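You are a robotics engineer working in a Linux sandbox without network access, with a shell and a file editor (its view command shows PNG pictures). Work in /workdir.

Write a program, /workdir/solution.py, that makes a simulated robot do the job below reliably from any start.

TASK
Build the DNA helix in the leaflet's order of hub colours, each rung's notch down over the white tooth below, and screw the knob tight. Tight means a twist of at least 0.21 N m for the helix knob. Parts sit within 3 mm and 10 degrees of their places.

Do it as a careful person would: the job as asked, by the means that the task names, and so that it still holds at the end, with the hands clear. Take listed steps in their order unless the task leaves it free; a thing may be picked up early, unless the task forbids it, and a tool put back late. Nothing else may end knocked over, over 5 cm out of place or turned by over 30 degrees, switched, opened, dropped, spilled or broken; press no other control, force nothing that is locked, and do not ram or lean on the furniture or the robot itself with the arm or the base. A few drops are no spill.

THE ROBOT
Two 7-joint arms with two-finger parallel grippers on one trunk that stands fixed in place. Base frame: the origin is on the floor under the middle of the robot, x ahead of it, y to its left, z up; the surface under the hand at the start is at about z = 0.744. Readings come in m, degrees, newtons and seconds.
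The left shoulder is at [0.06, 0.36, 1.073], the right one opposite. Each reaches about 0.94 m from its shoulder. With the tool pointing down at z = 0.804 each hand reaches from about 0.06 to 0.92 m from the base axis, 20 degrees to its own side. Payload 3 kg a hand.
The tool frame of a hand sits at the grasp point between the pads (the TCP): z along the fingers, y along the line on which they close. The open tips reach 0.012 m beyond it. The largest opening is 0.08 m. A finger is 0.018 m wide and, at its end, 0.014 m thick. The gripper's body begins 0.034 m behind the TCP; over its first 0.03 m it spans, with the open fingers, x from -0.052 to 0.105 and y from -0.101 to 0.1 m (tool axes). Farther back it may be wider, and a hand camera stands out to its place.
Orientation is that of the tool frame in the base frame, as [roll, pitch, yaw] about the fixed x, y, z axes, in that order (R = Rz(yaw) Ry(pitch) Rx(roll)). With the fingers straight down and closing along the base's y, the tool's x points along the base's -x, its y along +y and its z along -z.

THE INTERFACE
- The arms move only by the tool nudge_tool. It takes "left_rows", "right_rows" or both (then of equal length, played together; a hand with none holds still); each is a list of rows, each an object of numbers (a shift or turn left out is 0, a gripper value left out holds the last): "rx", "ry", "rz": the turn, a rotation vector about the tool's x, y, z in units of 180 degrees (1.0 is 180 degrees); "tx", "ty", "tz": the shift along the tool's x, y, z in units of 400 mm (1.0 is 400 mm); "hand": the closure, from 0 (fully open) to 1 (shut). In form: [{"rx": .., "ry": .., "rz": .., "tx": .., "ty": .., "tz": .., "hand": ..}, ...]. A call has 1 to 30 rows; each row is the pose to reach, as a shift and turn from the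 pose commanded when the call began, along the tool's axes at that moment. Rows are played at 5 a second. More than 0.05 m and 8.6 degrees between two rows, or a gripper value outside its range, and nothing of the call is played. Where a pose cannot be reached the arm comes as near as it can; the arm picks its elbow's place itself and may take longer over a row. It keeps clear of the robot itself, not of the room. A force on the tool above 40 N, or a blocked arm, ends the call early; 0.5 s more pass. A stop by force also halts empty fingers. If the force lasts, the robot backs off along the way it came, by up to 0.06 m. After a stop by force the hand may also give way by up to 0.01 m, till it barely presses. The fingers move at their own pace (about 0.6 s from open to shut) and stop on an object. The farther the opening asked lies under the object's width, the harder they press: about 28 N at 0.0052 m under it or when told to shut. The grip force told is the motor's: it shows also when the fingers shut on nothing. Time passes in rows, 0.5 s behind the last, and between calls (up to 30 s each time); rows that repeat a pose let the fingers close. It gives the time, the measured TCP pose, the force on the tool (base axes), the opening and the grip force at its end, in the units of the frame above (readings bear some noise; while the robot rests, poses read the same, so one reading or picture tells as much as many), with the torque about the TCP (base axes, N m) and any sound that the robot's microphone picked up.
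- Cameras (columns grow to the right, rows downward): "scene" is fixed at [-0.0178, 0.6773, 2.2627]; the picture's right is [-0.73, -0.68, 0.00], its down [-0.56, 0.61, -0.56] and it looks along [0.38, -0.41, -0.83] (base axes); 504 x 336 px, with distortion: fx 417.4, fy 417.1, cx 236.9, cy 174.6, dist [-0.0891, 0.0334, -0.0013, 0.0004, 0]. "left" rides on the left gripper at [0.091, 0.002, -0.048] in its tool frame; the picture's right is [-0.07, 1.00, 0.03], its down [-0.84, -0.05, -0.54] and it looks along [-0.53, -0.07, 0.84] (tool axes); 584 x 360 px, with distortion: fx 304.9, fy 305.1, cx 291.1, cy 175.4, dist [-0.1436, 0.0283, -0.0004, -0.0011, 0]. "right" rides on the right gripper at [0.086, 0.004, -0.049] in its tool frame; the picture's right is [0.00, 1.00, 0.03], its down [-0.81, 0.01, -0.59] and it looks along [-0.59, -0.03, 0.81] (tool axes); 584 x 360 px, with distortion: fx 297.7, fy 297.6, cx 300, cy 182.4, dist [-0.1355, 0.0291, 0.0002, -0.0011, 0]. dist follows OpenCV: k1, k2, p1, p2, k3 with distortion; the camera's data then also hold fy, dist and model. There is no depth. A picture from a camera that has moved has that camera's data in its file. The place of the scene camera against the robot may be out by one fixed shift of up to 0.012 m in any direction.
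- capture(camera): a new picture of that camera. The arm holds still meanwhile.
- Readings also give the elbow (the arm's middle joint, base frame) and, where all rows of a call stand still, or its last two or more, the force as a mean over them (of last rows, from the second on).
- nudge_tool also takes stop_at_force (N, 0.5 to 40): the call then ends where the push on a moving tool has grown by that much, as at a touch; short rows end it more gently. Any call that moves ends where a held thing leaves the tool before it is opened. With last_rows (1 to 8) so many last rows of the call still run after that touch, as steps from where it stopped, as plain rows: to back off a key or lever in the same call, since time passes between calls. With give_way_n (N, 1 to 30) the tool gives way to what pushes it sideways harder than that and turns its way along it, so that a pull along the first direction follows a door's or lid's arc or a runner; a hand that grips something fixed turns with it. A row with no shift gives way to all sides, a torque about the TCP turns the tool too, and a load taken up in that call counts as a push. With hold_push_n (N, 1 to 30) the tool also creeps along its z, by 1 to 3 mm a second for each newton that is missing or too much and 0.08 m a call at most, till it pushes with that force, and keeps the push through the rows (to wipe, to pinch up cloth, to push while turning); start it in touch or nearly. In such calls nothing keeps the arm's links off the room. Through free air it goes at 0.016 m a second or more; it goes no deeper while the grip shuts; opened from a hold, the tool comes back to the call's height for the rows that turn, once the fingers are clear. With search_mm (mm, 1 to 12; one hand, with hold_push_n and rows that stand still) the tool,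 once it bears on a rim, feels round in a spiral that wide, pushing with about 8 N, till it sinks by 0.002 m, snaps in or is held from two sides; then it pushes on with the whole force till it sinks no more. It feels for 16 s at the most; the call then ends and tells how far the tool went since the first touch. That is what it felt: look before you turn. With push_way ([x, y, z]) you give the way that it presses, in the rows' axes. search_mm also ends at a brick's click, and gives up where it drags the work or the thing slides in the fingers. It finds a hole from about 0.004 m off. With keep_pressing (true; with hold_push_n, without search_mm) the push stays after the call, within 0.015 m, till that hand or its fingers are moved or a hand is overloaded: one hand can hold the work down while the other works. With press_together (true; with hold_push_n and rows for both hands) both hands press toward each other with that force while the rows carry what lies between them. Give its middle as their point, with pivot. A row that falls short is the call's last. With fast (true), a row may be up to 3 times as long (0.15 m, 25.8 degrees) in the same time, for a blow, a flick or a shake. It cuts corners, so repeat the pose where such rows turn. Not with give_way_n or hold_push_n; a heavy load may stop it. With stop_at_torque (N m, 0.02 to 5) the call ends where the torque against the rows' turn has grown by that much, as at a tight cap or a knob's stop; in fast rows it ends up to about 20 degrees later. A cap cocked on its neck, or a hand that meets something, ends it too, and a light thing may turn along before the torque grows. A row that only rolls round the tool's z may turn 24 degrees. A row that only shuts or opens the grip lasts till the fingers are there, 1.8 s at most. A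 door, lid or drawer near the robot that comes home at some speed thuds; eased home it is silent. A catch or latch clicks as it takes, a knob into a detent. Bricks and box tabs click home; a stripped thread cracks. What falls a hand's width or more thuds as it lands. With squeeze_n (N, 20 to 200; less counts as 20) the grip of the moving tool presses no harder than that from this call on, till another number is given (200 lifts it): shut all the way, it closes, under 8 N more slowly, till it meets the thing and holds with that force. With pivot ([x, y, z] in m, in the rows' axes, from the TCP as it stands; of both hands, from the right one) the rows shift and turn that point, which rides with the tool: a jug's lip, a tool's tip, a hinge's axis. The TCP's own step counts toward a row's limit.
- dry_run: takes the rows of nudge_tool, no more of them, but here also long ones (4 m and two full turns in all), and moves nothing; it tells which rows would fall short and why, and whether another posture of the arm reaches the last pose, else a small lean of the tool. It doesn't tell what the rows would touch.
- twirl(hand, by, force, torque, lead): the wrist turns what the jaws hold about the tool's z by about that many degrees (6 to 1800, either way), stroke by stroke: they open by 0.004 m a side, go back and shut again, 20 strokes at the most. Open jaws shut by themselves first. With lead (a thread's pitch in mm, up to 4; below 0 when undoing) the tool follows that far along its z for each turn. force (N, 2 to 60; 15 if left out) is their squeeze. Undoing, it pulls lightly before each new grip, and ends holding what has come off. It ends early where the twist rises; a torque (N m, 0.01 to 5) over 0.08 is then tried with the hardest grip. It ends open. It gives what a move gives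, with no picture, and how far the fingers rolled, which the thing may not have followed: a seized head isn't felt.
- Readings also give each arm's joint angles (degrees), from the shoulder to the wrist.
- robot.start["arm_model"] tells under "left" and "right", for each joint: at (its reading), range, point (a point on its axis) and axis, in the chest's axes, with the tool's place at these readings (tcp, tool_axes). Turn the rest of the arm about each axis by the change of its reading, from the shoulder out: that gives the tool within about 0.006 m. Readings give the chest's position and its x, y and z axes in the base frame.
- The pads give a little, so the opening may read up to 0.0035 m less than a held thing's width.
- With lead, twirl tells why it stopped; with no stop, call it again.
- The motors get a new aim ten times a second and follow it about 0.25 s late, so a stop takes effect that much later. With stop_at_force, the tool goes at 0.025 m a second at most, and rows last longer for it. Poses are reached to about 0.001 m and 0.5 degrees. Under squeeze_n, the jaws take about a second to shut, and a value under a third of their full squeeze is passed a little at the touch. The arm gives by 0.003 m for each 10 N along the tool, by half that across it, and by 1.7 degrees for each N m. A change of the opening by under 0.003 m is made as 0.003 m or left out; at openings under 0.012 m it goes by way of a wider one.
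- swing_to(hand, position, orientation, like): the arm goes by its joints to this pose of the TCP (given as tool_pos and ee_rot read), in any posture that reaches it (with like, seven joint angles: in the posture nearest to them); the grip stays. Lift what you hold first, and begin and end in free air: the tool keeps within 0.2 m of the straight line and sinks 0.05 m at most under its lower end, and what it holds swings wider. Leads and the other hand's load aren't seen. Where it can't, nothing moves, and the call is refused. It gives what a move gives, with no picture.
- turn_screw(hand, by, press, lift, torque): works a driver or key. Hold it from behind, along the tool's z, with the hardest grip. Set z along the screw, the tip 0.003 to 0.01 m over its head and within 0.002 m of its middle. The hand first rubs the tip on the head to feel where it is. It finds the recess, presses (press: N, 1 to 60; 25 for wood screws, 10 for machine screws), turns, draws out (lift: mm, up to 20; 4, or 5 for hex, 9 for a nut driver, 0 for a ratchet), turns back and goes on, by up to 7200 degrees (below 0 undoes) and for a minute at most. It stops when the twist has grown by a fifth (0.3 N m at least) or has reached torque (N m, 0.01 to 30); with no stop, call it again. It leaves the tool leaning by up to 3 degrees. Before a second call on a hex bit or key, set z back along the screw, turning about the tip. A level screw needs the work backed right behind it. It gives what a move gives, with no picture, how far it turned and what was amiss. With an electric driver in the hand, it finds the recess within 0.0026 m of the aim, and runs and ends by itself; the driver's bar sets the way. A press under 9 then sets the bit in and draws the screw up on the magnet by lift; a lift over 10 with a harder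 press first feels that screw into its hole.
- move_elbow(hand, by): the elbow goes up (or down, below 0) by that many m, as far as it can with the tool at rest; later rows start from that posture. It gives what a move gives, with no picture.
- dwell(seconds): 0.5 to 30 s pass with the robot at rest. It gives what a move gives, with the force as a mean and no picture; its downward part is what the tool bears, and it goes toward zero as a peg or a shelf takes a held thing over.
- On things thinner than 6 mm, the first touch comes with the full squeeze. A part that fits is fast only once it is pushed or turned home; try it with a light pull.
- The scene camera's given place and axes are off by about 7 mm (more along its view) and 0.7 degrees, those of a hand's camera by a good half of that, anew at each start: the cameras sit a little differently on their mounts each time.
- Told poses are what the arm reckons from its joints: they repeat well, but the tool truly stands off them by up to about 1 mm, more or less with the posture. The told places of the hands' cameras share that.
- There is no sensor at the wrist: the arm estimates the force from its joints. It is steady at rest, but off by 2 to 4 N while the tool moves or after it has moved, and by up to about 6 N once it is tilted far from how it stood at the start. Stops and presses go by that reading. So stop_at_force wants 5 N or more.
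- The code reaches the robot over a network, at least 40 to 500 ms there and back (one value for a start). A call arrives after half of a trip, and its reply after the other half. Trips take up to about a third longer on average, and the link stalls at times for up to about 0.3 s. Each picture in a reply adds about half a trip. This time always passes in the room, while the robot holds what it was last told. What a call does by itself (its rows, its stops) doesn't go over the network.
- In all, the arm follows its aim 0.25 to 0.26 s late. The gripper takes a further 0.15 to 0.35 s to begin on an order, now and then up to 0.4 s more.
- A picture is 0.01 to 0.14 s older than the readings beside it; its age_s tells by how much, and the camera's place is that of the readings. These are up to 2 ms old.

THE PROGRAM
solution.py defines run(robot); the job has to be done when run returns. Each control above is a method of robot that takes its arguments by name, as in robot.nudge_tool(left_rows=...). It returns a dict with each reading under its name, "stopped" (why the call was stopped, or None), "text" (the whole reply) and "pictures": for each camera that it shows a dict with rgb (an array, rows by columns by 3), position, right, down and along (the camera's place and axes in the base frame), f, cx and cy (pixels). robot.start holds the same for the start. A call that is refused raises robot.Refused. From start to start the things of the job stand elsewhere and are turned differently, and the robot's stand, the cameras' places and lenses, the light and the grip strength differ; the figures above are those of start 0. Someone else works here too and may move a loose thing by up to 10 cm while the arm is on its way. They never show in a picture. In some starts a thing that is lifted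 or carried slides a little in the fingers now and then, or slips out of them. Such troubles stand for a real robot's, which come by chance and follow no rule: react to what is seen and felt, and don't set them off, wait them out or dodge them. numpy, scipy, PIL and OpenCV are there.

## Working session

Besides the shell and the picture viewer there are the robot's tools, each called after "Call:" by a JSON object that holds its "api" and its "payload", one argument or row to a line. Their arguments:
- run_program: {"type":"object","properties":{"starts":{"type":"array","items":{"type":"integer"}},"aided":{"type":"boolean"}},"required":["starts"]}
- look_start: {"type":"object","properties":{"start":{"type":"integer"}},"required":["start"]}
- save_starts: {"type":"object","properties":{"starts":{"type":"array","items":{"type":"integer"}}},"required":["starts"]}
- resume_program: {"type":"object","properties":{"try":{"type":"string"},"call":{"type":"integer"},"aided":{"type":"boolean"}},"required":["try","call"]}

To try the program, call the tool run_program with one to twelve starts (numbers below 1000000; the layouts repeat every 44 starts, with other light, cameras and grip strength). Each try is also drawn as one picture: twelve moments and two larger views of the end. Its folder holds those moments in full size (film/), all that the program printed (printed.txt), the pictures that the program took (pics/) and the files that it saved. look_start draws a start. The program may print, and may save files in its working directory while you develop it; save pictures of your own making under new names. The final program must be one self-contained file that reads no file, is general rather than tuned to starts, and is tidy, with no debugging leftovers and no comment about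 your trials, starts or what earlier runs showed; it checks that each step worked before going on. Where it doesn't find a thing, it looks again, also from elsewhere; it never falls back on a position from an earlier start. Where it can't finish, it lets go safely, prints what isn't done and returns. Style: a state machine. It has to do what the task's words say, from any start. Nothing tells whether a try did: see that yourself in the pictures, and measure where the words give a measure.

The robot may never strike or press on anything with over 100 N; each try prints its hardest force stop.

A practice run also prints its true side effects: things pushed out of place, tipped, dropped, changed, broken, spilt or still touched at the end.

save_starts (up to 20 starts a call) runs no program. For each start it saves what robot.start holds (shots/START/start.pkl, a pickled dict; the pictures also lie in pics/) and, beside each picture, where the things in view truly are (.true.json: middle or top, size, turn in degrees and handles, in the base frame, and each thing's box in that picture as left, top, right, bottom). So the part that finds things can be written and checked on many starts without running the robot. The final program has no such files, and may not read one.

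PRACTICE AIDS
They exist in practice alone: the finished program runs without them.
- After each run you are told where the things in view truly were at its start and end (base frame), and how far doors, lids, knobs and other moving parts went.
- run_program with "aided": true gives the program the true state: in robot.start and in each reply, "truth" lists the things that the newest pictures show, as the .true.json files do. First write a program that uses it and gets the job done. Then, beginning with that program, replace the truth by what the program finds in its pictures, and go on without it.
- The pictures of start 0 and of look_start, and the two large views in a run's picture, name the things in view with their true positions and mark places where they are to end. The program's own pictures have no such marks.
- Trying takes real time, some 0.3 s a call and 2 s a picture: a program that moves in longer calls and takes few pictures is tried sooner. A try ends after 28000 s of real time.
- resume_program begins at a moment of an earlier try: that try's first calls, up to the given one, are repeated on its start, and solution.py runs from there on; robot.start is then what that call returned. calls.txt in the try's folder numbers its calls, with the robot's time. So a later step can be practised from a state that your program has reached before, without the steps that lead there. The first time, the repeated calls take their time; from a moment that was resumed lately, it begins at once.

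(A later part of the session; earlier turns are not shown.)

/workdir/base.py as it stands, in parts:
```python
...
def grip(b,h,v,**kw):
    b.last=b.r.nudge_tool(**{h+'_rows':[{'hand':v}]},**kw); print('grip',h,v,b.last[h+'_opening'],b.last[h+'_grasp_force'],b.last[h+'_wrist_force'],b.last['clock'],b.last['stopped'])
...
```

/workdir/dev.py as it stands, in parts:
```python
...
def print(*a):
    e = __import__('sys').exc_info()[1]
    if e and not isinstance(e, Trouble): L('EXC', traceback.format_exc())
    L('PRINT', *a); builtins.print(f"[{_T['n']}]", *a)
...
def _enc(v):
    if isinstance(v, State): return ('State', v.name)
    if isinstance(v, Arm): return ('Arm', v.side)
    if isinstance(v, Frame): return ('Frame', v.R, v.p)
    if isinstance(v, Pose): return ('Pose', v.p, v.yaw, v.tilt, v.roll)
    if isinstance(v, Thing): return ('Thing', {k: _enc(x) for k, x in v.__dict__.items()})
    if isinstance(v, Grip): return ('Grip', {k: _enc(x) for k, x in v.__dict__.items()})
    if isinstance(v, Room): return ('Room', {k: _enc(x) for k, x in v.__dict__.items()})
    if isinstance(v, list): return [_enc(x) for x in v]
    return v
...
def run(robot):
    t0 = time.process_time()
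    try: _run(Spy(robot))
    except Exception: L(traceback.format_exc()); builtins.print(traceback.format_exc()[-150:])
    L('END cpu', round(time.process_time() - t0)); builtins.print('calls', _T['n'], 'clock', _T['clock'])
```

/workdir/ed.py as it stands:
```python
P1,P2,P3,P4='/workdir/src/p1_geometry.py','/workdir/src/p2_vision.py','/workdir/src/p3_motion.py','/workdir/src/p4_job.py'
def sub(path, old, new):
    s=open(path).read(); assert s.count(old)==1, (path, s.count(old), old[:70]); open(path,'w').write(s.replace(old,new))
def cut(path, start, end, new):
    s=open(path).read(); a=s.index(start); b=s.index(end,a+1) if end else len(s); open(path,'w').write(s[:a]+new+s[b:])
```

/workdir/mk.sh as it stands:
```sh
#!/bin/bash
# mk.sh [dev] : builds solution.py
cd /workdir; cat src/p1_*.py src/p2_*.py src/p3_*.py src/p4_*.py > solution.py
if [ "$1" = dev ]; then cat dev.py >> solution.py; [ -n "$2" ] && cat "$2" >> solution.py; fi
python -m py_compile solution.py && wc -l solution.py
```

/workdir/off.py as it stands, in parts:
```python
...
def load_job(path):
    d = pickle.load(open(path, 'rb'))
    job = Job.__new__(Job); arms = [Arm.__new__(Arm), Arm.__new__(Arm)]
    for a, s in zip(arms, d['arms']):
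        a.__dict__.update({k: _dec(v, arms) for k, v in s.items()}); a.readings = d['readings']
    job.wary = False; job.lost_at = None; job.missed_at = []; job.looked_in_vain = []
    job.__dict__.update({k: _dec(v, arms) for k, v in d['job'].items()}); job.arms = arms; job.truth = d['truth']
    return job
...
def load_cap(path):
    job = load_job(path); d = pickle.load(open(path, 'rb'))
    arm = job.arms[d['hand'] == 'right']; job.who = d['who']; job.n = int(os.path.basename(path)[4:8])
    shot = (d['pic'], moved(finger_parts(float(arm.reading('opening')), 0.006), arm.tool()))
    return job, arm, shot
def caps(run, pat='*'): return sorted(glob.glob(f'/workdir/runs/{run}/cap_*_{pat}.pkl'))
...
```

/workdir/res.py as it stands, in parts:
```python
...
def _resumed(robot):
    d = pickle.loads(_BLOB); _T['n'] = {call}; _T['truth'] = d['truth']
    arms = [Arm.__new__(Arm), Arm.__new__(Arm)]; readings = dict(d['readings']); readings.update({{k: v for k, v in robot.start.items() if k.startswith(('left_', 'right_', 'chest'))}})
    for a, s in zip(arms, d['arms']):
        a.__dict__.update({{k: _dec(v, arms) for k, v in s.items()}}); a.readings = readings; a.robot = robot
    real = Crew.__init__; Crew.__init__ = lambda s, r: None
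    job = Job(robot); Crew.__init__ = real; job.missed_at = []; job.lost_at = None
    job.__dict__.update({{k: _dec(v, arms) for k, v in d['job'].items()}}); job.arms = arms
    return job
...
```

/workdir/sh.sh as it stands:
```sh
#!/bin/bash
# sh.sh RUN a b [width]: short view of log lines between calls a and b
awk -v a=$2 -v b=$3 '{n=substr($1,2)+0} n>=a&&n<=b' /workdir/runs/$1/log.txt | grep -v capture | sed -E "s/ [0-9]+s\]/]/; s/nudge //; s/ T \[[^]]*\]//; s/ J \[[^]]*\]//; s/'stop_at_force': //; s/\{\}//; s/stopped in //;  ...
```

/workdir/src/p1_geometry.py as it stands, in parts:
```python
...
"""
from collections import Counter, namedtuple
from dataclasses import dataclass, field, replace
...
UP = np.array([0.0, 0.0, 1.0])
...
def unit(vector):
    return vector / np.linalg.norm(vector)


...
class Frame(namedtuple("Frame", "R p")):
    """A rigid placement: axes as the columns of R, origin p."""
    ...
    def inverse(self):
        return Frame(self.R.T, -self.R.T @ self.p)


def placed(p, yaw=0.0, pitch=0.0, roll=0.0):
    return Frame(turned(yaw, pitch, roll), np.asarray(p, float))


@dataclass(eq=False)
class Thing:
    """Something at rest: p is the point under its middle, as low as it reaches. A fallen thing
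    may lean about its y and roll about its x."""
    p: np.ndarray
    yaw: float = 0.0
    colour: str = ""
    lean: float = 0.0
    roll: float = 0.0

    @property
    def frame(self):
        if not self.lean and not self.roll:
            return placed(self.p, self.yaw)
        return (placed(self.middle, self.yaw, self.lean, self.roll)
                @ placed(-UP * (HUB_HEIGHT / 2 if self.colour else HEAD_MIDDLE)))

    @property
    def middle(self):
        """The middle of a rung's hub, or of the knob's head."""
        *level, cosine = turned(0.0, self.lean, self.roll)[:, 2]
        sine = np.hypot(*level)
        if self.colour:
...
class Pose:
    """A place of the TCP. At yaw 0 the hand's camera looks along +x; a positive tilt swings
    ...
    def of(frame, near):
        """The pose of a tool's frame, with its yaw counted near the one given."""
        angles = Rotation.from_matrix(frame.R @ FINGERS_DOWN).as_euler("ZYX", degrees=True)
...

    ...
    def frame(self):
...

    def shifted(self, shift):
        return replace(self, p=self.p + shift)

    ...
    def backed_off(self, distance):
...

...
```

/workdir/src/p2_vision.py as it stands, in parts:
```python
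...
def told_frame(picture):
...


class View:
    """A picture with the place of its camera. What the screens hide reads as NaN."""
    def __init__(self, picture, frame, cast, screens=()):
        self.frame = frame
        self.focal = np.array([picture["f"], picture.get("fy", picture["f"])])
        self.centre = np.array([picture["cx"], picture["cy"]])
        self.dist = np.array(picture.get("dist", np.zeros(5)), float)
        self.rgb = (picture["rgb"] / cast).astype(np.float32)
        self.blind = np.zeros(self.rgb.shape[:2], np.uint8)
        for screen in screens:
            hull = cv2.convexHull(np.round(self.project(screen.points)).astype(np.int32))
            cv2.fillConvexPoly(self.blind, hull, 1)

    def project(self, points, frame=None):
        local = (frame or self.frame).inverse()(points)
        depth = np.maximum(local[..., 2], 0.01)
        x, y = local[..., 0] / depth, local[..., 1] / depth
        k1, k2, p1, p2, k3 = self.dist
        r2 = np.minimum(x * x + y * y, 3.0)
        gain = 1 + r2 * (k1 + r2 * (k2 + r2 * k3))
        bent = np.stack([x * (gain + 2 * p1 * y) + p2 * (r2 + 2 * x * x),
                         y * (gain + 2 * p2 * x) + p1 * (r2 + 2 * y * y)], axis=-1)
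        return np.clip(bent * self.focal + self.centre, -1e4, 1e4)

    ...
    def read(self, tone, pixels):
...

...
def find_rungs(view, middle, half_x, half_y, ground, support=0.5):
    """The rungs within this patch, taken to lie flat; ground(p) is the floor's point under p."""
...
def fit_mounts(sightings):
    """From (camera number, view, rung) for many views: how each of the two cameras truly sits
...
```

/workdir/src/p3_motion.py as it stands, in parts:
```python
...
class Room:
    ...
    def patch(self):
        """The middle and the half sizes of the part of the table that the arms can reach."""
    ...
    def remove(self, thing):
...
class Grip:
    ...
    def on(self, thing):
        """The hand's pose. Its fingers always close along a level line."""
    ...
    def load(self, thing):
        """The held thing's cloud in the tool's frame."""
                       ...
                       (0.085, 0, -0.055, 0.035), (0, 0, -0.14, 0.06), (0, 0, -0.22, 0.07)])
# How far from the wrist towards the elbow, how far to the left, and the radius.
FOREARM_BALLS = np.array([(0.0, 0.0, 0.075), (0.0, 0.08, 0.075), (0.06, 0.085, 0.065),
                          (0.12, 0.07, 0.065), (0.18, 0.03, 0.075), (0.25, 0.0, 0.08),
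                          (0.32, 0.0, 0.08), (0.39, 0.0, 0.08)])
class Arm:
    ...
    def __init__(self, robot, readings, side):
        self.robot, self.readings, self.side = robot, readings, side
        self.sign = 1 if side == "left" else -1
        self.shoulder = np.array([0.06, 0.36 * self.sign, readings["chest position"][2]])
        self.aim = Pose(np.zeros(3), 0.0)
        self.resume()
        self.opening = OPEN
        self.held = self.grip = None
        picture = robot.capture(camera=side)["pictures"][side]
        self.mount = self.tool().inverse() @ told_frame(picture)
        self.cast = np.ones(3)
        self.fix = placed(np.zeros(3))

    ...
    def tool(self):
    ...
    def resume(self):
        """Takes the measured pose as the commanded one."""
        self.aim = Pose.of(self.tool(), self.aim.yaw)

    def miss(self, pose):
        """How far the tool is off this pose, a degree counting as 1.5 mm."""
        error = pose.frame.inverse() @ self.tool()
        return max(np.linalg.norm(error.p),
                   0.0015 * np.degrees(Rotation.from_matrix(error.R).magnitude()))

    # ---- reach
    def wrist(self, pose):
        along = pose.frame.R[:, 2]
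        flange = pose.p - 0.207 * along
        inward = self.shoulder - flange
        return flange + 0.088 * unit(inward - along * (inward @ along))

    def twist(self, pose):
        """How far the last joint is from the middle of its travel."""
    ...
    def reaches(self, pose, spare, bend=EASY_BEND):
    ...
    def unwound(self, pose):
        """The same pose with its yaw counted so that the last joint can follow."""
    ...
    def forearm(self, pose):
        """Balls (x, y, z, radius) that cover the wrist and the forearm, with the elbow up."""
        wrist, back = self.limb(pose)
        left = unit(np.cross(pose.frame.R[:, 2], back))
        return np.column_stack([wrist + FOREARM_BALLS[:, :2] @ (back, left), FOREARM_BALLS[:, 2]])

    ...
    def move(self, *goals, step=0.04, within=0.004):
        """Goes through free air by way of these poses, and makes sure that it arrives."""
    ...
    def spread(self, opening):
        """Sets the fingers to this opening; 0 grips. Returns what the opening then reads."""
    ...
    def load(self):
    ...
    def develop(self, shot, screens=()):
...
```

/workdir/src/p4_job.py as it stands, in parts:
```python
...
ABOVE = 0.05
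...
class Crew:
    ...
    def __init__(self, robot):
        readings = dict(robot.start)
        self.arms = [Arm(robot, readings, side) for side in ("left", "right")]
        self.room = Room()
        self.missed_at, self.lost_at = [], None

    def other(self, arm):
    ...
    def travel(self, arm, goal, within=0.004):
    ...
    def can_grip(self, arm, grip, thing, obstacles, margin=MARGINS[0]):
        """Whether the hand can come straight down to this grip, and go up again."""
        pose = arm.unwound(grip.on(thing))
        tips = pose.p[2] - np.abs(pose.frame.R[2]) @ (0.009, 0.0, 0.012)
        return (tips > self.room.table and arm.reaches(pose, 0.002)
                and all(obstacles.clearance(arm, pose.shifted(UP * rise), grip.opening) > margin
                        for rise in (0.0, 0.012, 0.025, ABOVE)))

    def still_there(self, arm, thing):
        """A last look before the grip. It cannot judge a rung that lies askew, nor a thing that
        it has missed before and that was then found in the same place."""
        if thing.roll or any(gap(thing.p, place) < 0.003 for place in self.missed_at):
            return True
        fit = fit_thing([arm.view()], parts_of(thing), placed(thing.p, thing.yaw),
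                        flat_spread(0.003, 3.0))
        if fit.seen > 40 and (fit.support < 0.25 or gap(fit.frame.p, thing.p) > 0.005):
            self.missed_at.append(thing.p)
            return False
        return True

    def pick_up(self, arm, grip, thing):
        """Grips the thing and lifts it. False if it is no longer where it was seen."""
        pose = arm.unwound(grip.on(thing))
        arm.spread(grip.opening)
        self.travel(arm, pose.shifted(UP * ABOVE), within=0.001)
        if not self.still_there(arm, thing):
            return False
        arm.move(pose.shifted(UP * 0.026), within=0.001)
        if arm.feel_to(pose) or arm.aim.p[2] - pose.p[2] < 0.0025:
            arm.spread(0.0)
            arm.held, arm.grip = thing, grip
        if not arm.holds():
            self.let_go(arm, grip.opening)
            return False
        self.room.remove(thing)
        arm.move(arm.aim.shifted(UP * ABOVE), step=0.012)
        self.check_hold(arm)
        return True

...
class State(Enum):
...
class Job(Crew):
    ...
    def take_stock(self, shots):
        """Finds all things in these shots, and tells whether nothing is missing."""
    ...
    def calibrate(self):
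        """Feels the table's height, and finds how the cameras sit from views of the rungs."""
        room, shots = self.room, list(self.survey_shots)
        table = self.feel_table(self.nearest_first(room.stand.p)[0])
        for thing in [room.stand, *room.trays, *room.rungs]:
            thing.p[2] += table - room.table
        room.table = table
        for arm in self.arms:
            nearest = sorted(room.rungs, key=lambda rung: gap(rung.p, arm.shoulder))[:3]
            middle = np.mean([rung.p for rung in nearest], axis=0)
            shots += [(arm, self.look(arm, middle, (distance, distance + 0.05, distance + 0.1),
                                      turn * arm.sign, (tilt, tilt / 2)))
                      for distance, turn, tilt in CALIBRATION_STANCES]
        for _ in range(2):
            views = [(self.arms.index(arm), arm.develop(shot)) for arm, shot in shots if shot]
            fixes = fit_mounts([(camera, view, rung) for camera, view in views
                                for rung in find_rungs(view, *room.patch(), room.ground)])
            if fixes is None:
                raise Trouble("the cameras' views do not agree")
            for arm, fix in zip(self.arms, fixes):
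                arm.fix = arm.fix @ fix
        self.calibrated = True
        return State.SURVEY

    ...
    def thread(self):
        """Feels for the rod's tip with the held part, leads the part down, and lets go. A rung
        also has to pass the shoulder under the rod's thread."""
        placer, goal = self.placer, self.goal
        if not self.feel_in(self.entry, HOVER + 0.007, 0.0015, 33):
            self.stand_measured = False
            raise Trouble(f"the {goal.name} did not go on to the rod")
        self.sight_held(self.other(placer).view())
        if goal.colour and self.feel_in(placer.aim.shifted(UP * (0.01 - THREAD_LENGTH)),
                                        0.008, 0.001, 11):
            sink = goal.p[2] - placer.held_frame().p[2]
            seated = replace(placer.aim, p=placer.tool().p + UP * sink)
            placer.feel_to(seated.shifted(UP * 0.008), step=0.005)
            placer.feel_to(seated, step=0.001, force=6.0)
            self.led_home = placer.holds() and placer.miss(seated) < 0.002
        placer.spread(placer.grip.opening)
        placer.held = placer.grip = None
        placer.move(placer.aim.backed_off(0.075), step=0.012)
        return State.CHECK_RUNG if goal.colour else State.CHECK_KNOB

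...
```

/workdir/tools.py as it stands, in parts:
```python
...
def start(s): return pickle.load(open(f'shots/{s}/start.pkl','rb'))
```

```bash
cd /workdir && cat > tmp/q2.py <<'EOF'
exec(open('/workdir/off.py').read())
d=pickle.load(open('/workdir/shots/30/start.pkl','rb'))
def fk(side,q):
    m=d['arm_model'][side]; P=np.array(m['point']+[m['tcp']]); A=np.array(m['axis'])
    for i in range(7):
        R=Rotation.from_rotvec(unit(A[i])*np.radians(q[i]-m['at'][i])).as_matrix()
        P[i+1:]=(P[i+1:]-P[i])@R.T+P[i]; A[i+1:]=A[i+1:]@R.T
    return P+d['chest position'],A
j,a,s=load_cap(caps('034_start30')[-1])
ims=[]
for name,q,pos,rot in (('07_933s',[23,-3,5,114,15,81,49],[0.4811,0.0851,1.1188],[179.9,-18.2,-155.1]),('09_1346s',[24,72,3,46,-20,61,-88],[0.801,0.06,0.7889],[179.6,-14.8,58.1]),('00_0s',d['left_joint angles'],d['left_tool_pos'],d['left_ee_rot'])):
    pic=dict(d['pictures']['scene']); im=np.array(Image.open(f'/workdir/runs/034_start30/film/{name}.png').convert('RGB')); print(im.shape,pic['rgb'].shape)
    v=View(pic,told_frame(pic),np.ones(3)); k=im.shape[1]/pic['rgb'].shape[1]; S=1000/im.shape[1]*1.6; im=cv2.resize(im,None,fx=S,fy=S,interpolation=cv2.INTER_CUBIC)[...,::-1].copy(); k*=S
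    P,A=fk('left',q); print(P[3:],A[5])
    arm=j.arms[0]; pose=Pose.of(placed(pos,*rot[::-1]),0); B=arm.forearm(pose); print(B[:2])
    for b in B:
        u=v.project(b[:3])*k; r=b[3]/np.linalg.norm(b[:3]-v.frame.p)*v.focal[0]*k; cv2.circle(im,(int(u[0]),int(u[1])),int(r),(0,0,255),1)
    for p in list(P[3:])+[j.room.stand.p+UP*ROD_TOP]:
        u=v.project(p)*k; cv2.circle(im,(int(u[0]),int(u[1])),4,(255,0,0),-1)
    ims.append(im[300:1060,400:1050])
cv2.imwrite('/workdir/tmp/arm2.png',np.hstack(ims))
EOF
python tmp/q2.py
```

```text
(400, 640, 3) (336, 504, 3)
[[0.1175 0.3277 1.3929]
 [0.4602 0.1458 1.3321]
 [0.4602 0.1458 1.3321]
 [0.5067 0.0948 1.212 ]
 [0.4775 0.0819 1.1172]] [ 0.372   0.8974 -0.2372]
[[0.4706 0.1645 1.329  0.075 ]
 [0.5011 0.236  1.3101 0.075 ]]
(400, 640, 3) (336, 504, 3)
[[0.356  0.2234 1.0922]
 [0.6963 0.0594 0.9849]
 [0.6963 0.0594 0.9849]
 [0.7843 0.0319 0.8815]
 [0.7988 0.0529 0.7848]] [0.5475 0.7971 0.2548]
[[0.694  0.0569 0.9867 0.075 ]
 [0.7327 0.1239 1.0071 0.075 ]]
(400, 640, 3) (336, 504, 3)
[[0.1156 0.3325 1.3937]
 [0.441  0.1854 1.2301]
 [0.441  0.1854 1.2301]
 [0.5215 0.149  1.1234]
 [0.5217 0.1489 1.0234]] [ 0.4098  0.9121 -0.0009]
[[0.4413 0.1861 1.2303 0.075 ]
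 [0.4745 0.2589 1.2302 0.075 ]]
```

View /workdir/tmp/arm2.png

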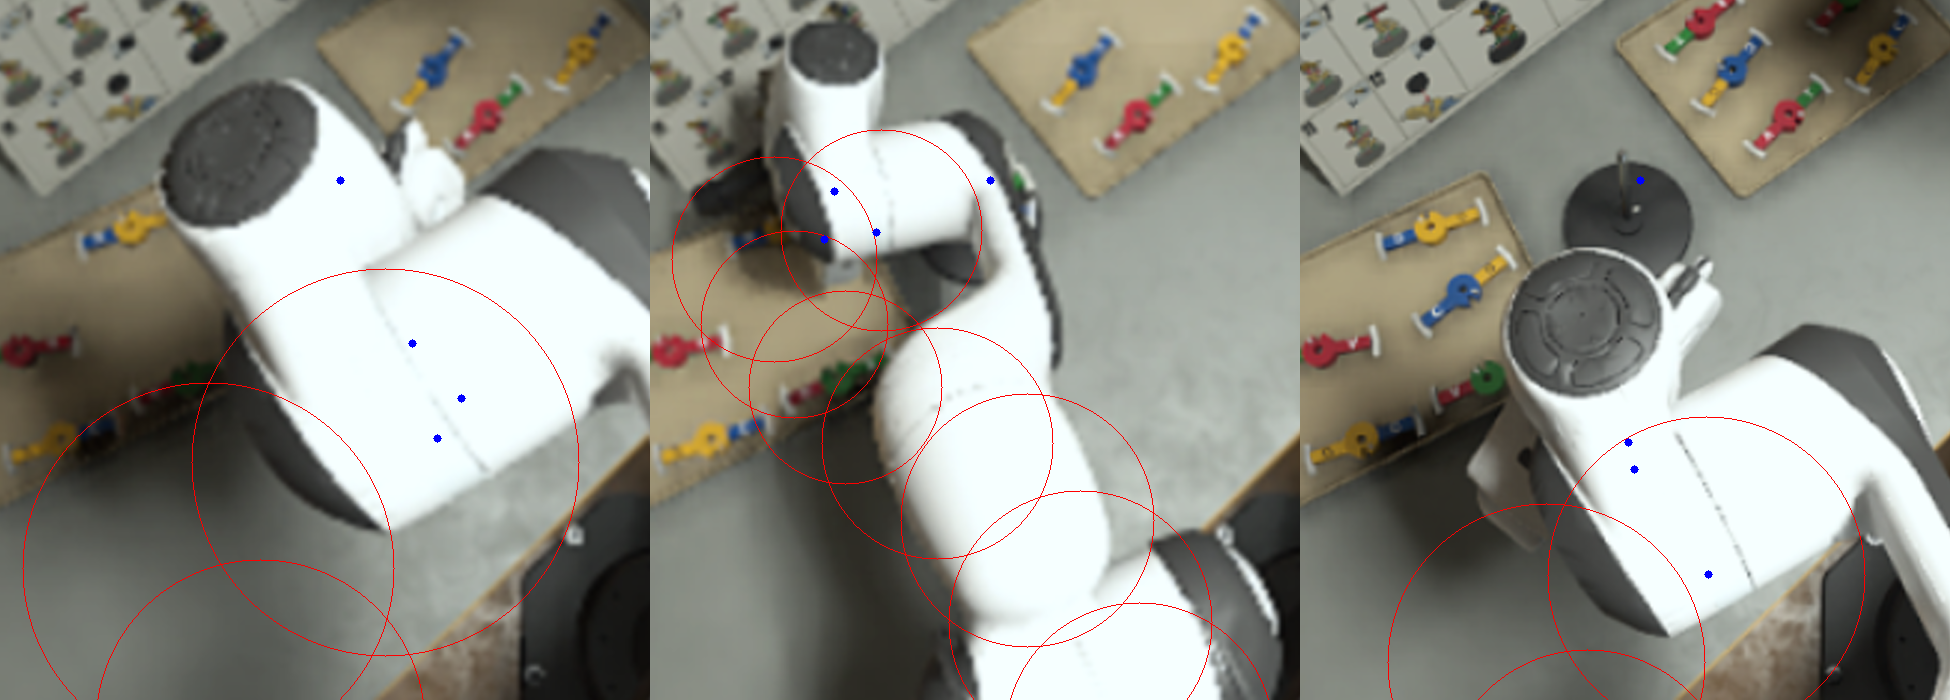

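```bash
cd /workdir && python - <<'EOF'
import sys; sys.path.insert(0,'/workdir')
from ed import *
sub(P3,'''        left = unit(np.cross(pose.frame.R[:, 2], back))
        return np.column_stack([wrist + FOREARM_BALLS[:, :2] @ (back, left), FOREARM_BALLS[:, 2]])''','''        inward = unit(np.cross(back, pose.frame.R[:, 2])) * self.sign
        return np.column_stack([wrist + FOREARM_BALLS[:, :2] @ (back, inward), FOREARM_BALLS[:, 2]])''')
sub(P3,"# How far from the wrist towards the elbow, how far to the left, and the radius.","# How far from the wrist towards the elbow, how far towards the other arm, and the radius.")
EOF
cat > tmp/q3.py <<'EOF'
exec(open('/workdir/off.py').read())
import re
d=pickle.load(open('/workdir/shots/30/start.pkl','rb'))
j,a,s=load_cap(caps('034_start30')[-1])
rows=[(float(m[1]),m[2],eval(m[3]),eval(m[4])) for l in open('/workdir/runs/034_start30/log.txt') if (m:=re.match(r'\[\d+ (\d+)s\] +\w+ ([lr]) \d+ \{.*?\} (\[.*?\]) (\[.*?\]) F',l))]
ims=[]
for name in ('06_648s','09_1346s','01_54s'):
    T=float(name[3:-1])
    pic=dict(d['pictures']['scene']); im=np.array(Image.open(f'/workdir/runs/034_start30/film/{name}.png').convert('RGB'))
    v=View(pic,told_frame(pic),np.ones(3)); k=im.shape[1]/pic['rgb'].shape[1]; S=1.3; im=cv2.resize(im,None,fx=S,fy=S,interpolation=cv2.INTER_CUBIC)[...,::-1].copy(); k*=S
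    for arm in j.arms:
        r=min([r for r in rows if r[1]==arm.side[0] and r[0]<=T+1],key=lambda r:abs(r[0]-T)); print(name,r)
        pose=Pose.of(placed(r[2],*r[3][::-1]),0)
        for b in arm.forearm(pose):
            u=(v.project(b[:3])-(0,10))*k; rr=b[3]/np.linalg.norm(b[:3]-v.frame.p)*v.focal[0]*k; cv2.circle(im,(int(u[0]),int(u[1])),int(rr),(0,0,255),1)
    ims.append(im[:,180:])
cv2.imwrite('/workdir/tmp/arm3.png',np.hstack(ims))
EOF
python tmp/q3.py
```

```text
06_648s (640.0, 'l', [0.4377, 0.053, 1.0662], [-179.9, 32.0, 156.8])
06_648s (648.0, 'r', [0.6523, -0.0678, 0.9422], [180.0, 27.0, -112.8])
09_1346s (1346.0, 'l', [0.801, 0.06, 0.7889], [179.6, -14.8, 58.1])
09_1346s (1326.0, 'r', [0.3798, -0.4499, 1.0725], [180.0, 0.2, 179.8])
01_54s (54.0, 'l', [0.6221, 0.203, 0.8958], [179.9, 11.1, 164.7])
01_54s (40.0, 'r', [0.4974, -0.0442, 0.8158], [-179.9, 0.0, -144.4])
```

View /workdir/tmp/arm3.png

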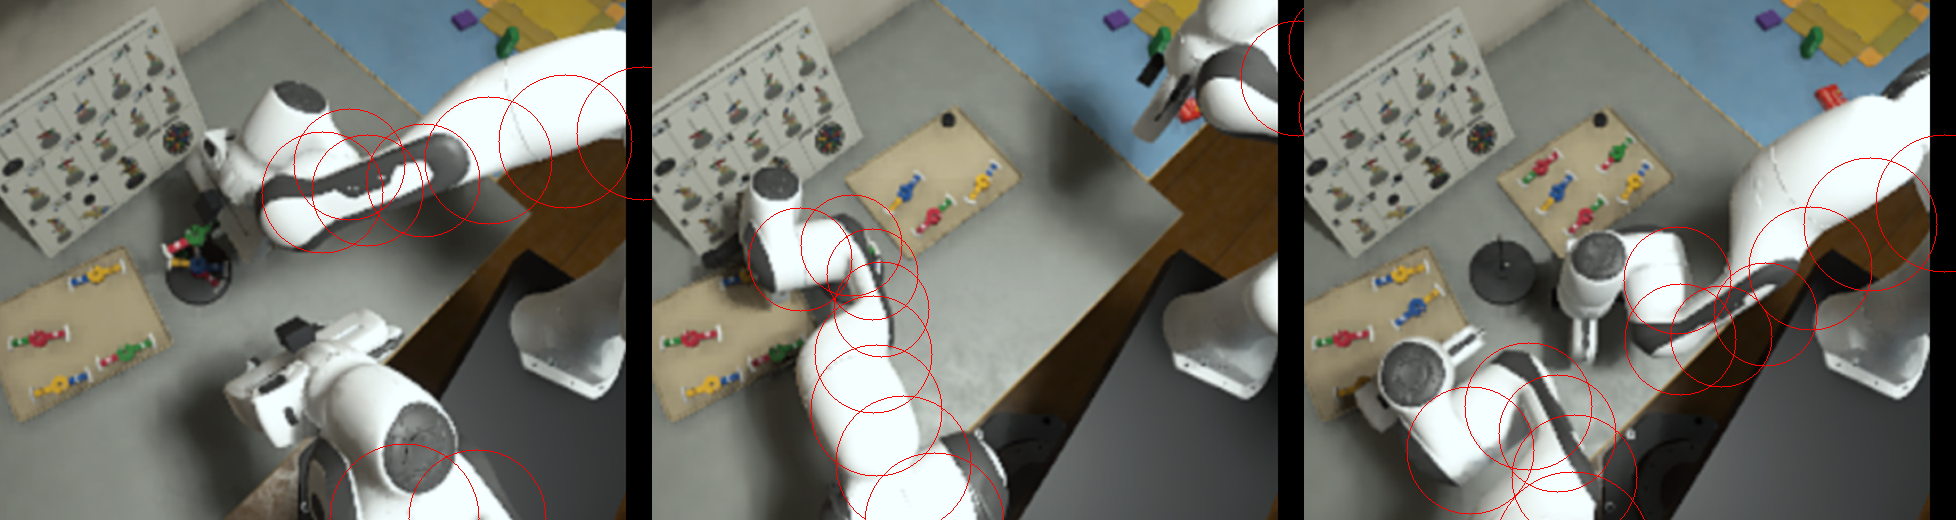

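```bash
cd /workdir && for s in 26 34 36 38; do ls runs/034_start$s | head -5; wc -l runs/034_start$s/log.txt; tail -n 2 runs/034_start$s/log.txt | cut -c1-200; cat runs/034_start$s/printed.txt | tail -3; done; for s in 20 21 22 28 29 30 31 33; do ls -l --time-style=full-iso runs/034_start$s/st_0002_survey.pkl runs/034_start$s/log.txt | awk '{print $7}' | cut -c1-8 | tr '\n' ' '; echo $s; done; ./sh.sh 034_start33 838 858 170
```

```text
cap_0006_survey_left.pkl
cap_0010_survey_left.pkl
cap_0013_survey_right.pkl
cap_0016_survey_right.pkl
cap_0030_calibrate_left.pkl
92 runs/034_start26/log.txt
[84 123s]     nudge r 1 {} [0.6414, -0.2978, 1.1191] [-179.6, -3.1, -179.8] F [-2.4, -0.7, -0.7] T [0.04, -0.13, -0.07] op 0.0799 J [16, 7, -10, 102, 1, 74, 5]  
[85 123s]   capture right 24
cap_0005_survey_left.pkl
cap_0008_survey_left.pkl
cap_0011_survey_right.pkl
cap_0014_survey_right.pkl
cap_0028_calibrate_left.pkl
73 runs/034_start34/log.txt
[68 80s]     nudge r 1 {} [0.5907, -0.3265, 0.8606] [179.8, 4.8, 96.4] F [-0.8, -1.0, 2.3] T [0.34, 0.02, -0.16] op 0.0798 J [18, 18, -13, 132, -2, 31, 90]  
[69 80s]   capture right 20
cap_0005_survey_left.pkl
cap_0008_survey_left.pkl
cap_0011_survey_right.pkl
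cap_0014_survey_right.pkl
cap_0027_calibrate_left.pkl
73 runs/034_start36/log.txt
[68 82s]   capture right 20
[68 82s] mount [array([ 0.0001,  0.0012, -0.0015]), array([-0.0034,  0.0028,  0.0039])] Counter({1: 43, 0: 41})
cap_0005_survey_left.pkl
cap_0008_survey_left.pkl
cap_0011_survey_right.pkl
cap_0014_survey_right.pkl
cap_0027_calibrate_left.pkl
73 runs/034_start38/log.txt
[68 92s]   capture right 20
[68 92s] mount [array([ 0.007 , -0.0055,  0.0049]), array([ 0.0036, -0.0011, -0.0076])] Counter({1: 49, 0: 43})
17:53:24 16:36:22 20
17:42:56 16:37:18 21
17:44:15 16:37:29 22
17:40:09 16:37:18 28
17:40:17 16:36:23 29
17:25:04 16:36:55 30
17:34:55 16:36:46 31
17:58:31 16:36:21 33
[838] fit still_there d [-1.8 0.6 0. ] [0. 0. 0.] sup 0.8 106 | at [ 0.4975 -0.0811 0.7418] -100.0 true [0.497,-0.083,0.752] yaw -63.0 tilt 0 z [0.742,0.763]
[839] l 2 [0.4966,-0.0826,0.7867] [-180.0,0.1,80.0] F [-0.8,-0.5,1.7] op 0.0497 
[840] l 10 {8.0} [0.4972,-0.0833,0.7609] [-180.0,0.1,80.0] F [-0.3,0.2,1.7] op 0.0497 
[841] l 1 [0.4972,-0.0832,0.7608] [179.9,0.1,80.0] F [-0.9,-0.6,0.8] op 0.0311 
[842] l 1 [0.4972,-0.0833,0.7608] [179.9,0.1,80.0] F [-0.9,-0.7,0.9] op 0.0311 
[843] l 6 [0.4969,-0.0832,0.8107] [-180.0,0.1,80.1] F [-0.1,0.2,1.2] op 0.0311 
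[843] pick True left w 0.031 tilt 0.0 op 0.05 cost 0.0 true [0.496,-0.083,0.802] yaw -63.0 tilt 0 z [0.792,0.813]
[843] STATE align level 10
[844] l 16 [0.6387,0.0011,0.98] [179.7,0.1,99.9] F [-0.7,0.1,-0.1] op 0.0308 
[845] l 4 [0.6392,0.0015,0.9599] [179.7,0.1,99.8] F [-1.2,-0.8,1.8] op 0.0308 
[846] r 10 [0.5582,-0.1588,1.0869] [179.7,32.1,-125.1] F [1.3,-0.1,1.9] op 0.0798 
[847] r 1 [0.5581,-0.1588,1.087] [179.7,32.1,-125.2] F [1.2,0.0,2.0] op 0.0798 
[848] fit sight_held d [-0.7 -0. -3.5] [ 0. -1.3 0. ] sup 1.0 16 | at [0.6388 0.0019 0.9378] -80.2 true [0.638,0.001,0.949] yaw -46.0 tilt 0 z [0.938,0.96]
[848] rod [-0.8663 0.4996 0. ] -0.4
[849] l 1 [0.639,0.0011,0.9598] [-179.9,-0.2,99.8] F [-0.9,-0.7,1.3] op 0.0308 
[850] rod [ 0.9892 0.1468 -0. ] 0.4
[850] STATE thread level 10
[851] l 3 [0.64,0.0008,0.9597] [-179.9,-0.2,99.8] F [-1.1,-0.2,1.8] op 0.0308 
[852] l 14 {6.0} [0.64,0.0007,0.9467] [-179.9,-0.2,99.8] F [-1.7,-0.8,1.8] op 0.0308 STOP row 13 force on the tool changed by as much as was asked; the 
[853] l 4 {6.0} [0.64,0.0008,0.9467] [179.9,0.1,100.3] F [1.1,-2.3,4.5] op 0.0308 
[853] feel_in 33 True [0. 0.]
[854] r 1 [0.5582,-0.1587,1.0869] [179.7,32.1,-125.2] F [1.2,0.0,2.0] op 0.0798 
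[855] fit sight_held d [-1.9 -0. -4.2] [ 0. -0.5 0. ] sup 1.0 15 | at [0.6397 0.0025 0.924 ] -79.6 true [0.639,0.001,0.936] yaw -46.0 tilt 0 z [0.925,0.946]
[855] PRINT THREAD: the knob has slid in the fingers
[855] STATE recover level 10
[856] l 8 {8.0} [0.6396,0.0009,0.9469] [179.7,0.1,100.4] F [2.2,-1.8,0.8] op 0.0308 STOP row 3 force on the tool changed by as much as was asked; the c 
[857] l 2 {8.0} [0.6399,0.0007,0.9468] [179.8,0.1,100.4] F [0.5,0.1,1.5] op 0.0308 
[858] l 1 [0.6399,0.0007,0.9468] [179.8,0.1,100.4] F [-1.2,1.0,2.0] op 0.0499 
```

```bash
free -m; nproc; dmesg 2>/dev/null | grep -i -E "oom|killed" | tail -8 | cut -c1-220; cat /sys/fs/cgroup/memory.events 2>/dev/null
```

```text
               total        used        free      shared  buff/cache   available
Mem:            3984         326        3693          13         177        3658
Swap:              0           0           0
2
```

```bash
cd /workdir && cat > tmp/m1.py <<'EOF'
exec(open('/workdir/off.py').read())
import resource
def M(t): print(t,resource.getrusage(0).ru_maxrss//1024,round(time.process_time(),1))
M('import')
run='034_start30'; job=load_job(sorted(glob.glob(f'/workdir/runs/{run}/st_*_survey.pkl'))[1]); room=job.room
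def shots_of(pat,n): 
    return [(job.arms[a.side=='right'],s) for j,a,s in map(load_cap,caps(run,pat)[:n])]
job.survey_shots=shots_of('survey_*',4); cal=shots_of('calibrate_*',16); M('load')
for a in job.arms: a.fix=placed(np.zeros(3))
job.take_stock(job.survey_shots); M('stock4')
it=iter(cal); job.feel_table=lambda a: room.table; job.look=lambda *a,**k: next(it)[1]
job.calibrate(); M('calib'); print([a.fix.p for a in job.arms])
job.take_stock(shots_of('survey_*',16)[4:]); M('stock12')
EOF
python tmp/m1.py
```

```text
import 96 0.5
load 106 0.5
stock4 222 4.0Traceback (most recent call last):
  File "/workdir/tmp/m1.py", line 12, in <module>
    job.calibrate(); M('calib'); print([a.fix.p for a in job.arms])
    ~~~~~~~~~~~~~^^
  File "/workdir/src/p4_job.py", line 438, in calibrate
    shots += [(arm, self.look(arm, middle, (distance, distance + 0.05, distance + 0.1),
                    ~~~~~~~~~^^^^^^^^^^^^^^^^^^^^^^^^^^^^^^^^^^^^^^^^^^^^^^^^^^^^^^^^^^
                              turn * arm.sign, (tilt, tilt / 2)))
                              ^^^^^^^^^^^^^^^^^^^^^^^^^^^^^^^^^^
  File "/workdir/tmp/m1.py", line 11, in <lambda>
    it=iter(cal); job.feel_table=lambda a: room.table; job.look=lambda *a,**k: next(it)[1]
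                                                                               ~~~~^^^^
StopIteration
```

```bash
cd /workdir && sed -i 's/next(it)\[1\]/next(it,(0,None))[1]/' tmp/m1.py && python tmp/m1.py; grep -n "\.rgb\|\.tones" src/*.py vt.py dev.py | cut -c1-140
```

```text
import 96 0.5
load 107 0.5
stock4 225 4.1
calib 413 15.0
[array([ 0.0052, -0.0004, -0.0019]), array([0.0014, 0.0026, 0.0009])]
stock12 413 24.2
src/p2_vision.py:79:        self.rgb = (picture["rgb"] / cast).astype(np.float32)
src/p2_vision.py:80:        self.blind = np.zeros(self.rgb.shape[:2], np.uint8)
src/p2_vision.py:106:        smooth = cv2.GaussianBlur(self.rgb, (0, 0), 0.6)
src/p2_vision.py:123:        return cv2.remap(self.tones[tone], pixels[..., 0], pixels[..., 1], cv2.INTER_LINEAR,
src/p2_vision.py:146:    rgb = np.array([cv2.remap(cv2.blur(view.rgb, (7, 7)), view.project(grid).astype(np.float32),
vt.py:24:    im=(255*np.clip(view.rgb/255.,0,1)**g).astype(np.uint8)[...,::-1].copy()
```

```bash
cd /workdir && python - <<'EOF'
import sys; sys.path.insert(0,'/workdir')
from ed import *
sub(P2,'''        self.frame = frame
        self.focal''','''        self.picture, self.frame, self.cast = picture, frame, cast
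        self.focal''')
sub(P2,'''        self.rgb = (picture["rgb"] / cast).astype(np.float32)
        self.blind = np.zeros(self.rgb.shape[:2], np.uint8)
''','''        self.blind = np.zeros(picture["rgb"].shape[:2], np.uint8)
''')
sub(P2,'''    def project(self, points, frame=None):''','''    @property
    def rgb(self):
        return (self.picture["rgb"] / self.cast).astype(np.float32)

    def project(self, points, frame=None):''')
sub(P4,'''            views = [(self.arms.index(arm), arm.develop(shot)) for arm, shot in shots if shot]
            fixes = fit_mounts([(camera, view, rung) for camera, view in views
                                for rung in find_rungs(view, *room.patch(), room.ground)])
''','''            fixes = fit_mounts([
                (self.arms.index(arm), arm.develop(shot), rung) for arm, shot in shots if shot
                for rung in find_rungs(arm.develop(shot), *room.patch(), room.ground)])
''')
# failed poses
sub(P4,'''        self.missed_at, self.lost_at = [], None
''','''        self.missed_at, self.failed_poses, self.lost_at = [], [], None
''')
sub(P4,'''        """Whether the hand can come straight down to this grip, and go up again."""
        pose = arm.unwound(grip.on(thing))
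        tips = pose.p[2] - np.abs(pose.frame.R[2]) @ (0.009, 0.0, 0.012)
        return (tips > self.room.table and arm.reaches(pose, 0.002)
''','''        """Whether the hand can come straight down to this grip, and go up again. A pose that
        has failed is not tried twice."""
        pose = arm.unwound(grip.on(thing))
        tips = pose.p[2] - np.abs(pose.frame.R[2]) @ (0.009, 0.0, 0.012)
        return (tips > self.room.table and arm.reaches(pose, 0.002)
                and all(pose.frame.offset(failed.frame) > 0.005 for failed in arm.failed_poses)
''')
sub(P4,'''        self.missed_at, self.failed_poses, self.lost_at = [], [], None
''','''        self.missed_at, self.lost_at = [], None
''')
sub(P3,'''        self.held = self.grip = None
        picture =''','''        self.held = self.grip = None
        self.failed_poses = deque(maxlen=4)
        picture =''')
sub(P1,"from collections import Counter, namedtuple","from collections import Counter, deque, namedtuple")
sub(P1,'''        return Frame(self.R.T, -self.R.T @ self.p)
''','''        return Frame(self.R.T, -self.R.T @ self.p)

    def offset(self, other):
        """How far the two frames lie apart, a degree counting as 1.5 mm."""
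        turn = np.degrees(Rotation.from_matrix(self.R.T @ other.R).magnitude())
        return max(np.linalg.norm(self.p - other.p), 0.0015 * turn)
''')
cut(P3,'''        """How far the tool is off this pose, a degree''','''    # ---- reach''','''        return self.tool().offset(pose.frame)

''')
sub(P4,'''        arm.spread(grip.opening)
        self.travel(arm, pose.shifted(UP * ABOVE), within=0.001)
        if not self.still_there(arm, thing):
            return False
''','''        arm.failed_poses.append(pose)
        arm.spread(grip.opening)
        self.travel(arm, pose.shifted(UP * ABOVE), within=0.001)
        if not self.still_there(arm, thing):
            arm.failed_poses.pop()
            return False
''')
sub(P4,'''            return False
        self.room.remove(thing)
''','''            return False
        arm.failed_poses.pop()
        self.room.remove(thing)
''')
sub(P4,'''        """Grips the thing and lifts it. False if it is no longer where it was seen."""''','''        """Grips the thing and lifts it. False if it is no longer where it was seen. The pose
        counts as failed until the fingers hold."""''')
sub(P4,'''        placer.move(placer.aim.backed_off(0.075), step=0.012)
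        return State.CHECK_RUNG if''','''        placer.move(placer.aim.backed_off(0.075), step=0.012, within=0.02)
        placer.resume()
        return State.CHECK_RUNG if''')
EOF
sed -i "s/L('END cpu', round(time.process_time() - t0))/L('END cpu', round(time.process_time() - t0), 'MB', __import__('resource').getrusage(0).ru_maxrss \/\/ 1024)/" dev.py
sed -i "s/    if isinstance(v, list): return \[_enc(x) for x in v\]/    if isinstance(v, (list, deque)): return [_enc(x) for x in v]/" dev.py
sed -i "s/        a.__dict__.update({k: _dec(v, arms) for k, v in s.items()}); a.readings = d\['readings'\]/        a.failed_poses = []; a.__dict__.update({k: _dec(v, arms) for k, v in s.items()}); a.readings = d['readings']/" off.py
sed -i "s/        a.__dict__.update({{k: _dec(v, arms) for k, v in s.items()}}); a.readings/        a.failed_poses = []; a.__dict__.update({{k: _dec(v, arms) for k, v in s.items()}}); a.readings/" res.py
python tmp/m1.py; (timeout 500 python tmp/f2.py 0 > tmp/f2_0n.txt 2>&1 &) ; timeout 500 python tmp/f2.py 1 > tmp/f2_1n.txt 2>&1; sleep 8; diff <(cat tmp/f2_0.txt tmp/f2_1.txt) <(cat tmp/f2_0n.txt tmp/f2_1n.txt) | grep '^[<>]' | cut -c1-150
```

```text
import 96 0.5
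load 107 0.5
stock4 212 3.7
calib 212 13.8
[array([ 0.0052, -0.0004, -0.0019]), array([0.0014, 0.0026, 0.0009])]
stock12 367 22.7
< 0 guess l1.1 l1.1 | 0 -1 0 0 0 0 0 0 -1 0 0
> 0 guess l1.2 l1.2 | 0 -1 0 0 0 0 0 0 -1 0 0
< 4 guess l1.0 l1.0 | 0 1 4 0 0 0 0 0 0 0 0
> 4 guess l1.1 l1.1 | 0 1 4 0 0 0 0 0 0 0 0
< 8  l1.0 l1.0 | 0 0 -1 0 0 0 0 -1 -1 0 -1
< 10 guess l1.0 l1.0 | 1 0 0 -1 0 0 0 0 0 0 -1
> 8  l1.1 l1.1 | 0 0 -1 0 0 0 0 -1 -1 0 -1
> 10 guess l1.0 l1.0 | 1 0 0 -1 0 0 0 -1 0 0 -1
< 22 guess r1.2 r1.2 | 0 0 0 0 0 1 0 0 -1 0 0
> 22 guess r1.2 r1.2 | 0 0 0 -1 0 1 0 0 -1 0 0
< 26 guess l1.0 l1.0 | 0 0 0 0 0 0 0 0 0 0 -1
< 28  l1.0 l1.0 | 0 0 1 0 -1 0 0 0 0 0 -1
> 26 guess l1.1 l1.1 | 0 0 0 -1 0 0 0 22 0 0 -1
> 28  l1.1 l1.1 | 0 0 1 0 -1 0 0 -1 0 0 -1
< 32 guess l1.2 l1.1 | 0 0 0 0 4 4 0 0 0 0 1
> 32 guess l1.2 l1.2 | 0 0 0 0 4 5 0 0 0 0 1
< 36 guess l1.0 l1.0 | 0 0 0 0 0 0 0 -1 0 0 -1
< 38 guess l1.0 l1.0 | 0 0 0 0 0 0 0 0 0 0 -1
> 36 guess l1.0 l1.0 | 0 0 0 -1 0 -1 0 -1 0 0 -1
> 38 guess l1.2 l1.2 | 0 0 0 0 0 0 0 0 0 0 -1
< 3 guess l1.0 l1.0 | 0 0 0 0 0 0 0 3 0 0 1
< 5 guess l1.0 l1.0 | 0 0 0 0 0 -1 0 0 0 0 -1
< 7  r1.0 l1.0 | -1 0 0 0 0 1 0 0 0 0 1
> 3 guess l1.1 l1.1 | 0 0 0 0 0 0 0 3 0 0 1
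> 5 guess l1.0 l1.0 | 0 0 0 0 -1 -1 0 0 0 0 -1
> 7  l1.1 l1.1 | -1 0 0 0 0 1 -1 0 -1 0 1
< 15  l1.0 l1.0 | -1 -1 0 0 0 0 0 0 0 0 -1
> 15  r1.0 r1.0 | -1 -1 0 0 0 0 0 0 0 0 -1
< 19 guess r1.0 l1.0 | -1 0 0 0 -1 0 2 1 0 0 1
> 19 guess l1.1 l1.1 | -1 0 0 0 -1 0 2 1 0 0 1
< 23 guess l1.0 l1.0 | 20 0 1 1 0 0 -1 0 0 0 -1
> 23 guess l1.1 l1.1 | 20 0 1 1 0 0 -1 0 0 0 -1
< 31  l1.0 l1.0 | 0 0 0 0 0 0 0 0 0 0 -1
> 31  l1.2 l1.2 | 0 0 0 0 0 0 0 0 0 0 -1
< 35 guess l1.1 l1.0 | 0 -1 0 2 0 0 0 0 0 0 1
< 37  l1.0 l1.0 | 0 0 -1 0 0 -1 0 0 0 0 -1
> 35 guess l1.1 l1.1 | 0 -1 0 2 0 0 0 0 0 0 1
> 37  r1.0 r1.0 | 0 0 -1 0 0 -1 0 0 0 0 -1
< 41 guess l1.0 l1.0 | 0 0 0 -1 0 0 0 0 0 -1 -1
> 41 guess l1.1 l1.1 | 0 0 0 -1 0 0 0 0 0 -1 -1
```

```bash
cd /workdir && cp -r src tmp/src_v7 && rm -rf runs/030_* runs/025_start{11,16,19,32,35,46,69} && ./mk.sh dev
```

```text
2395 solution.py
```

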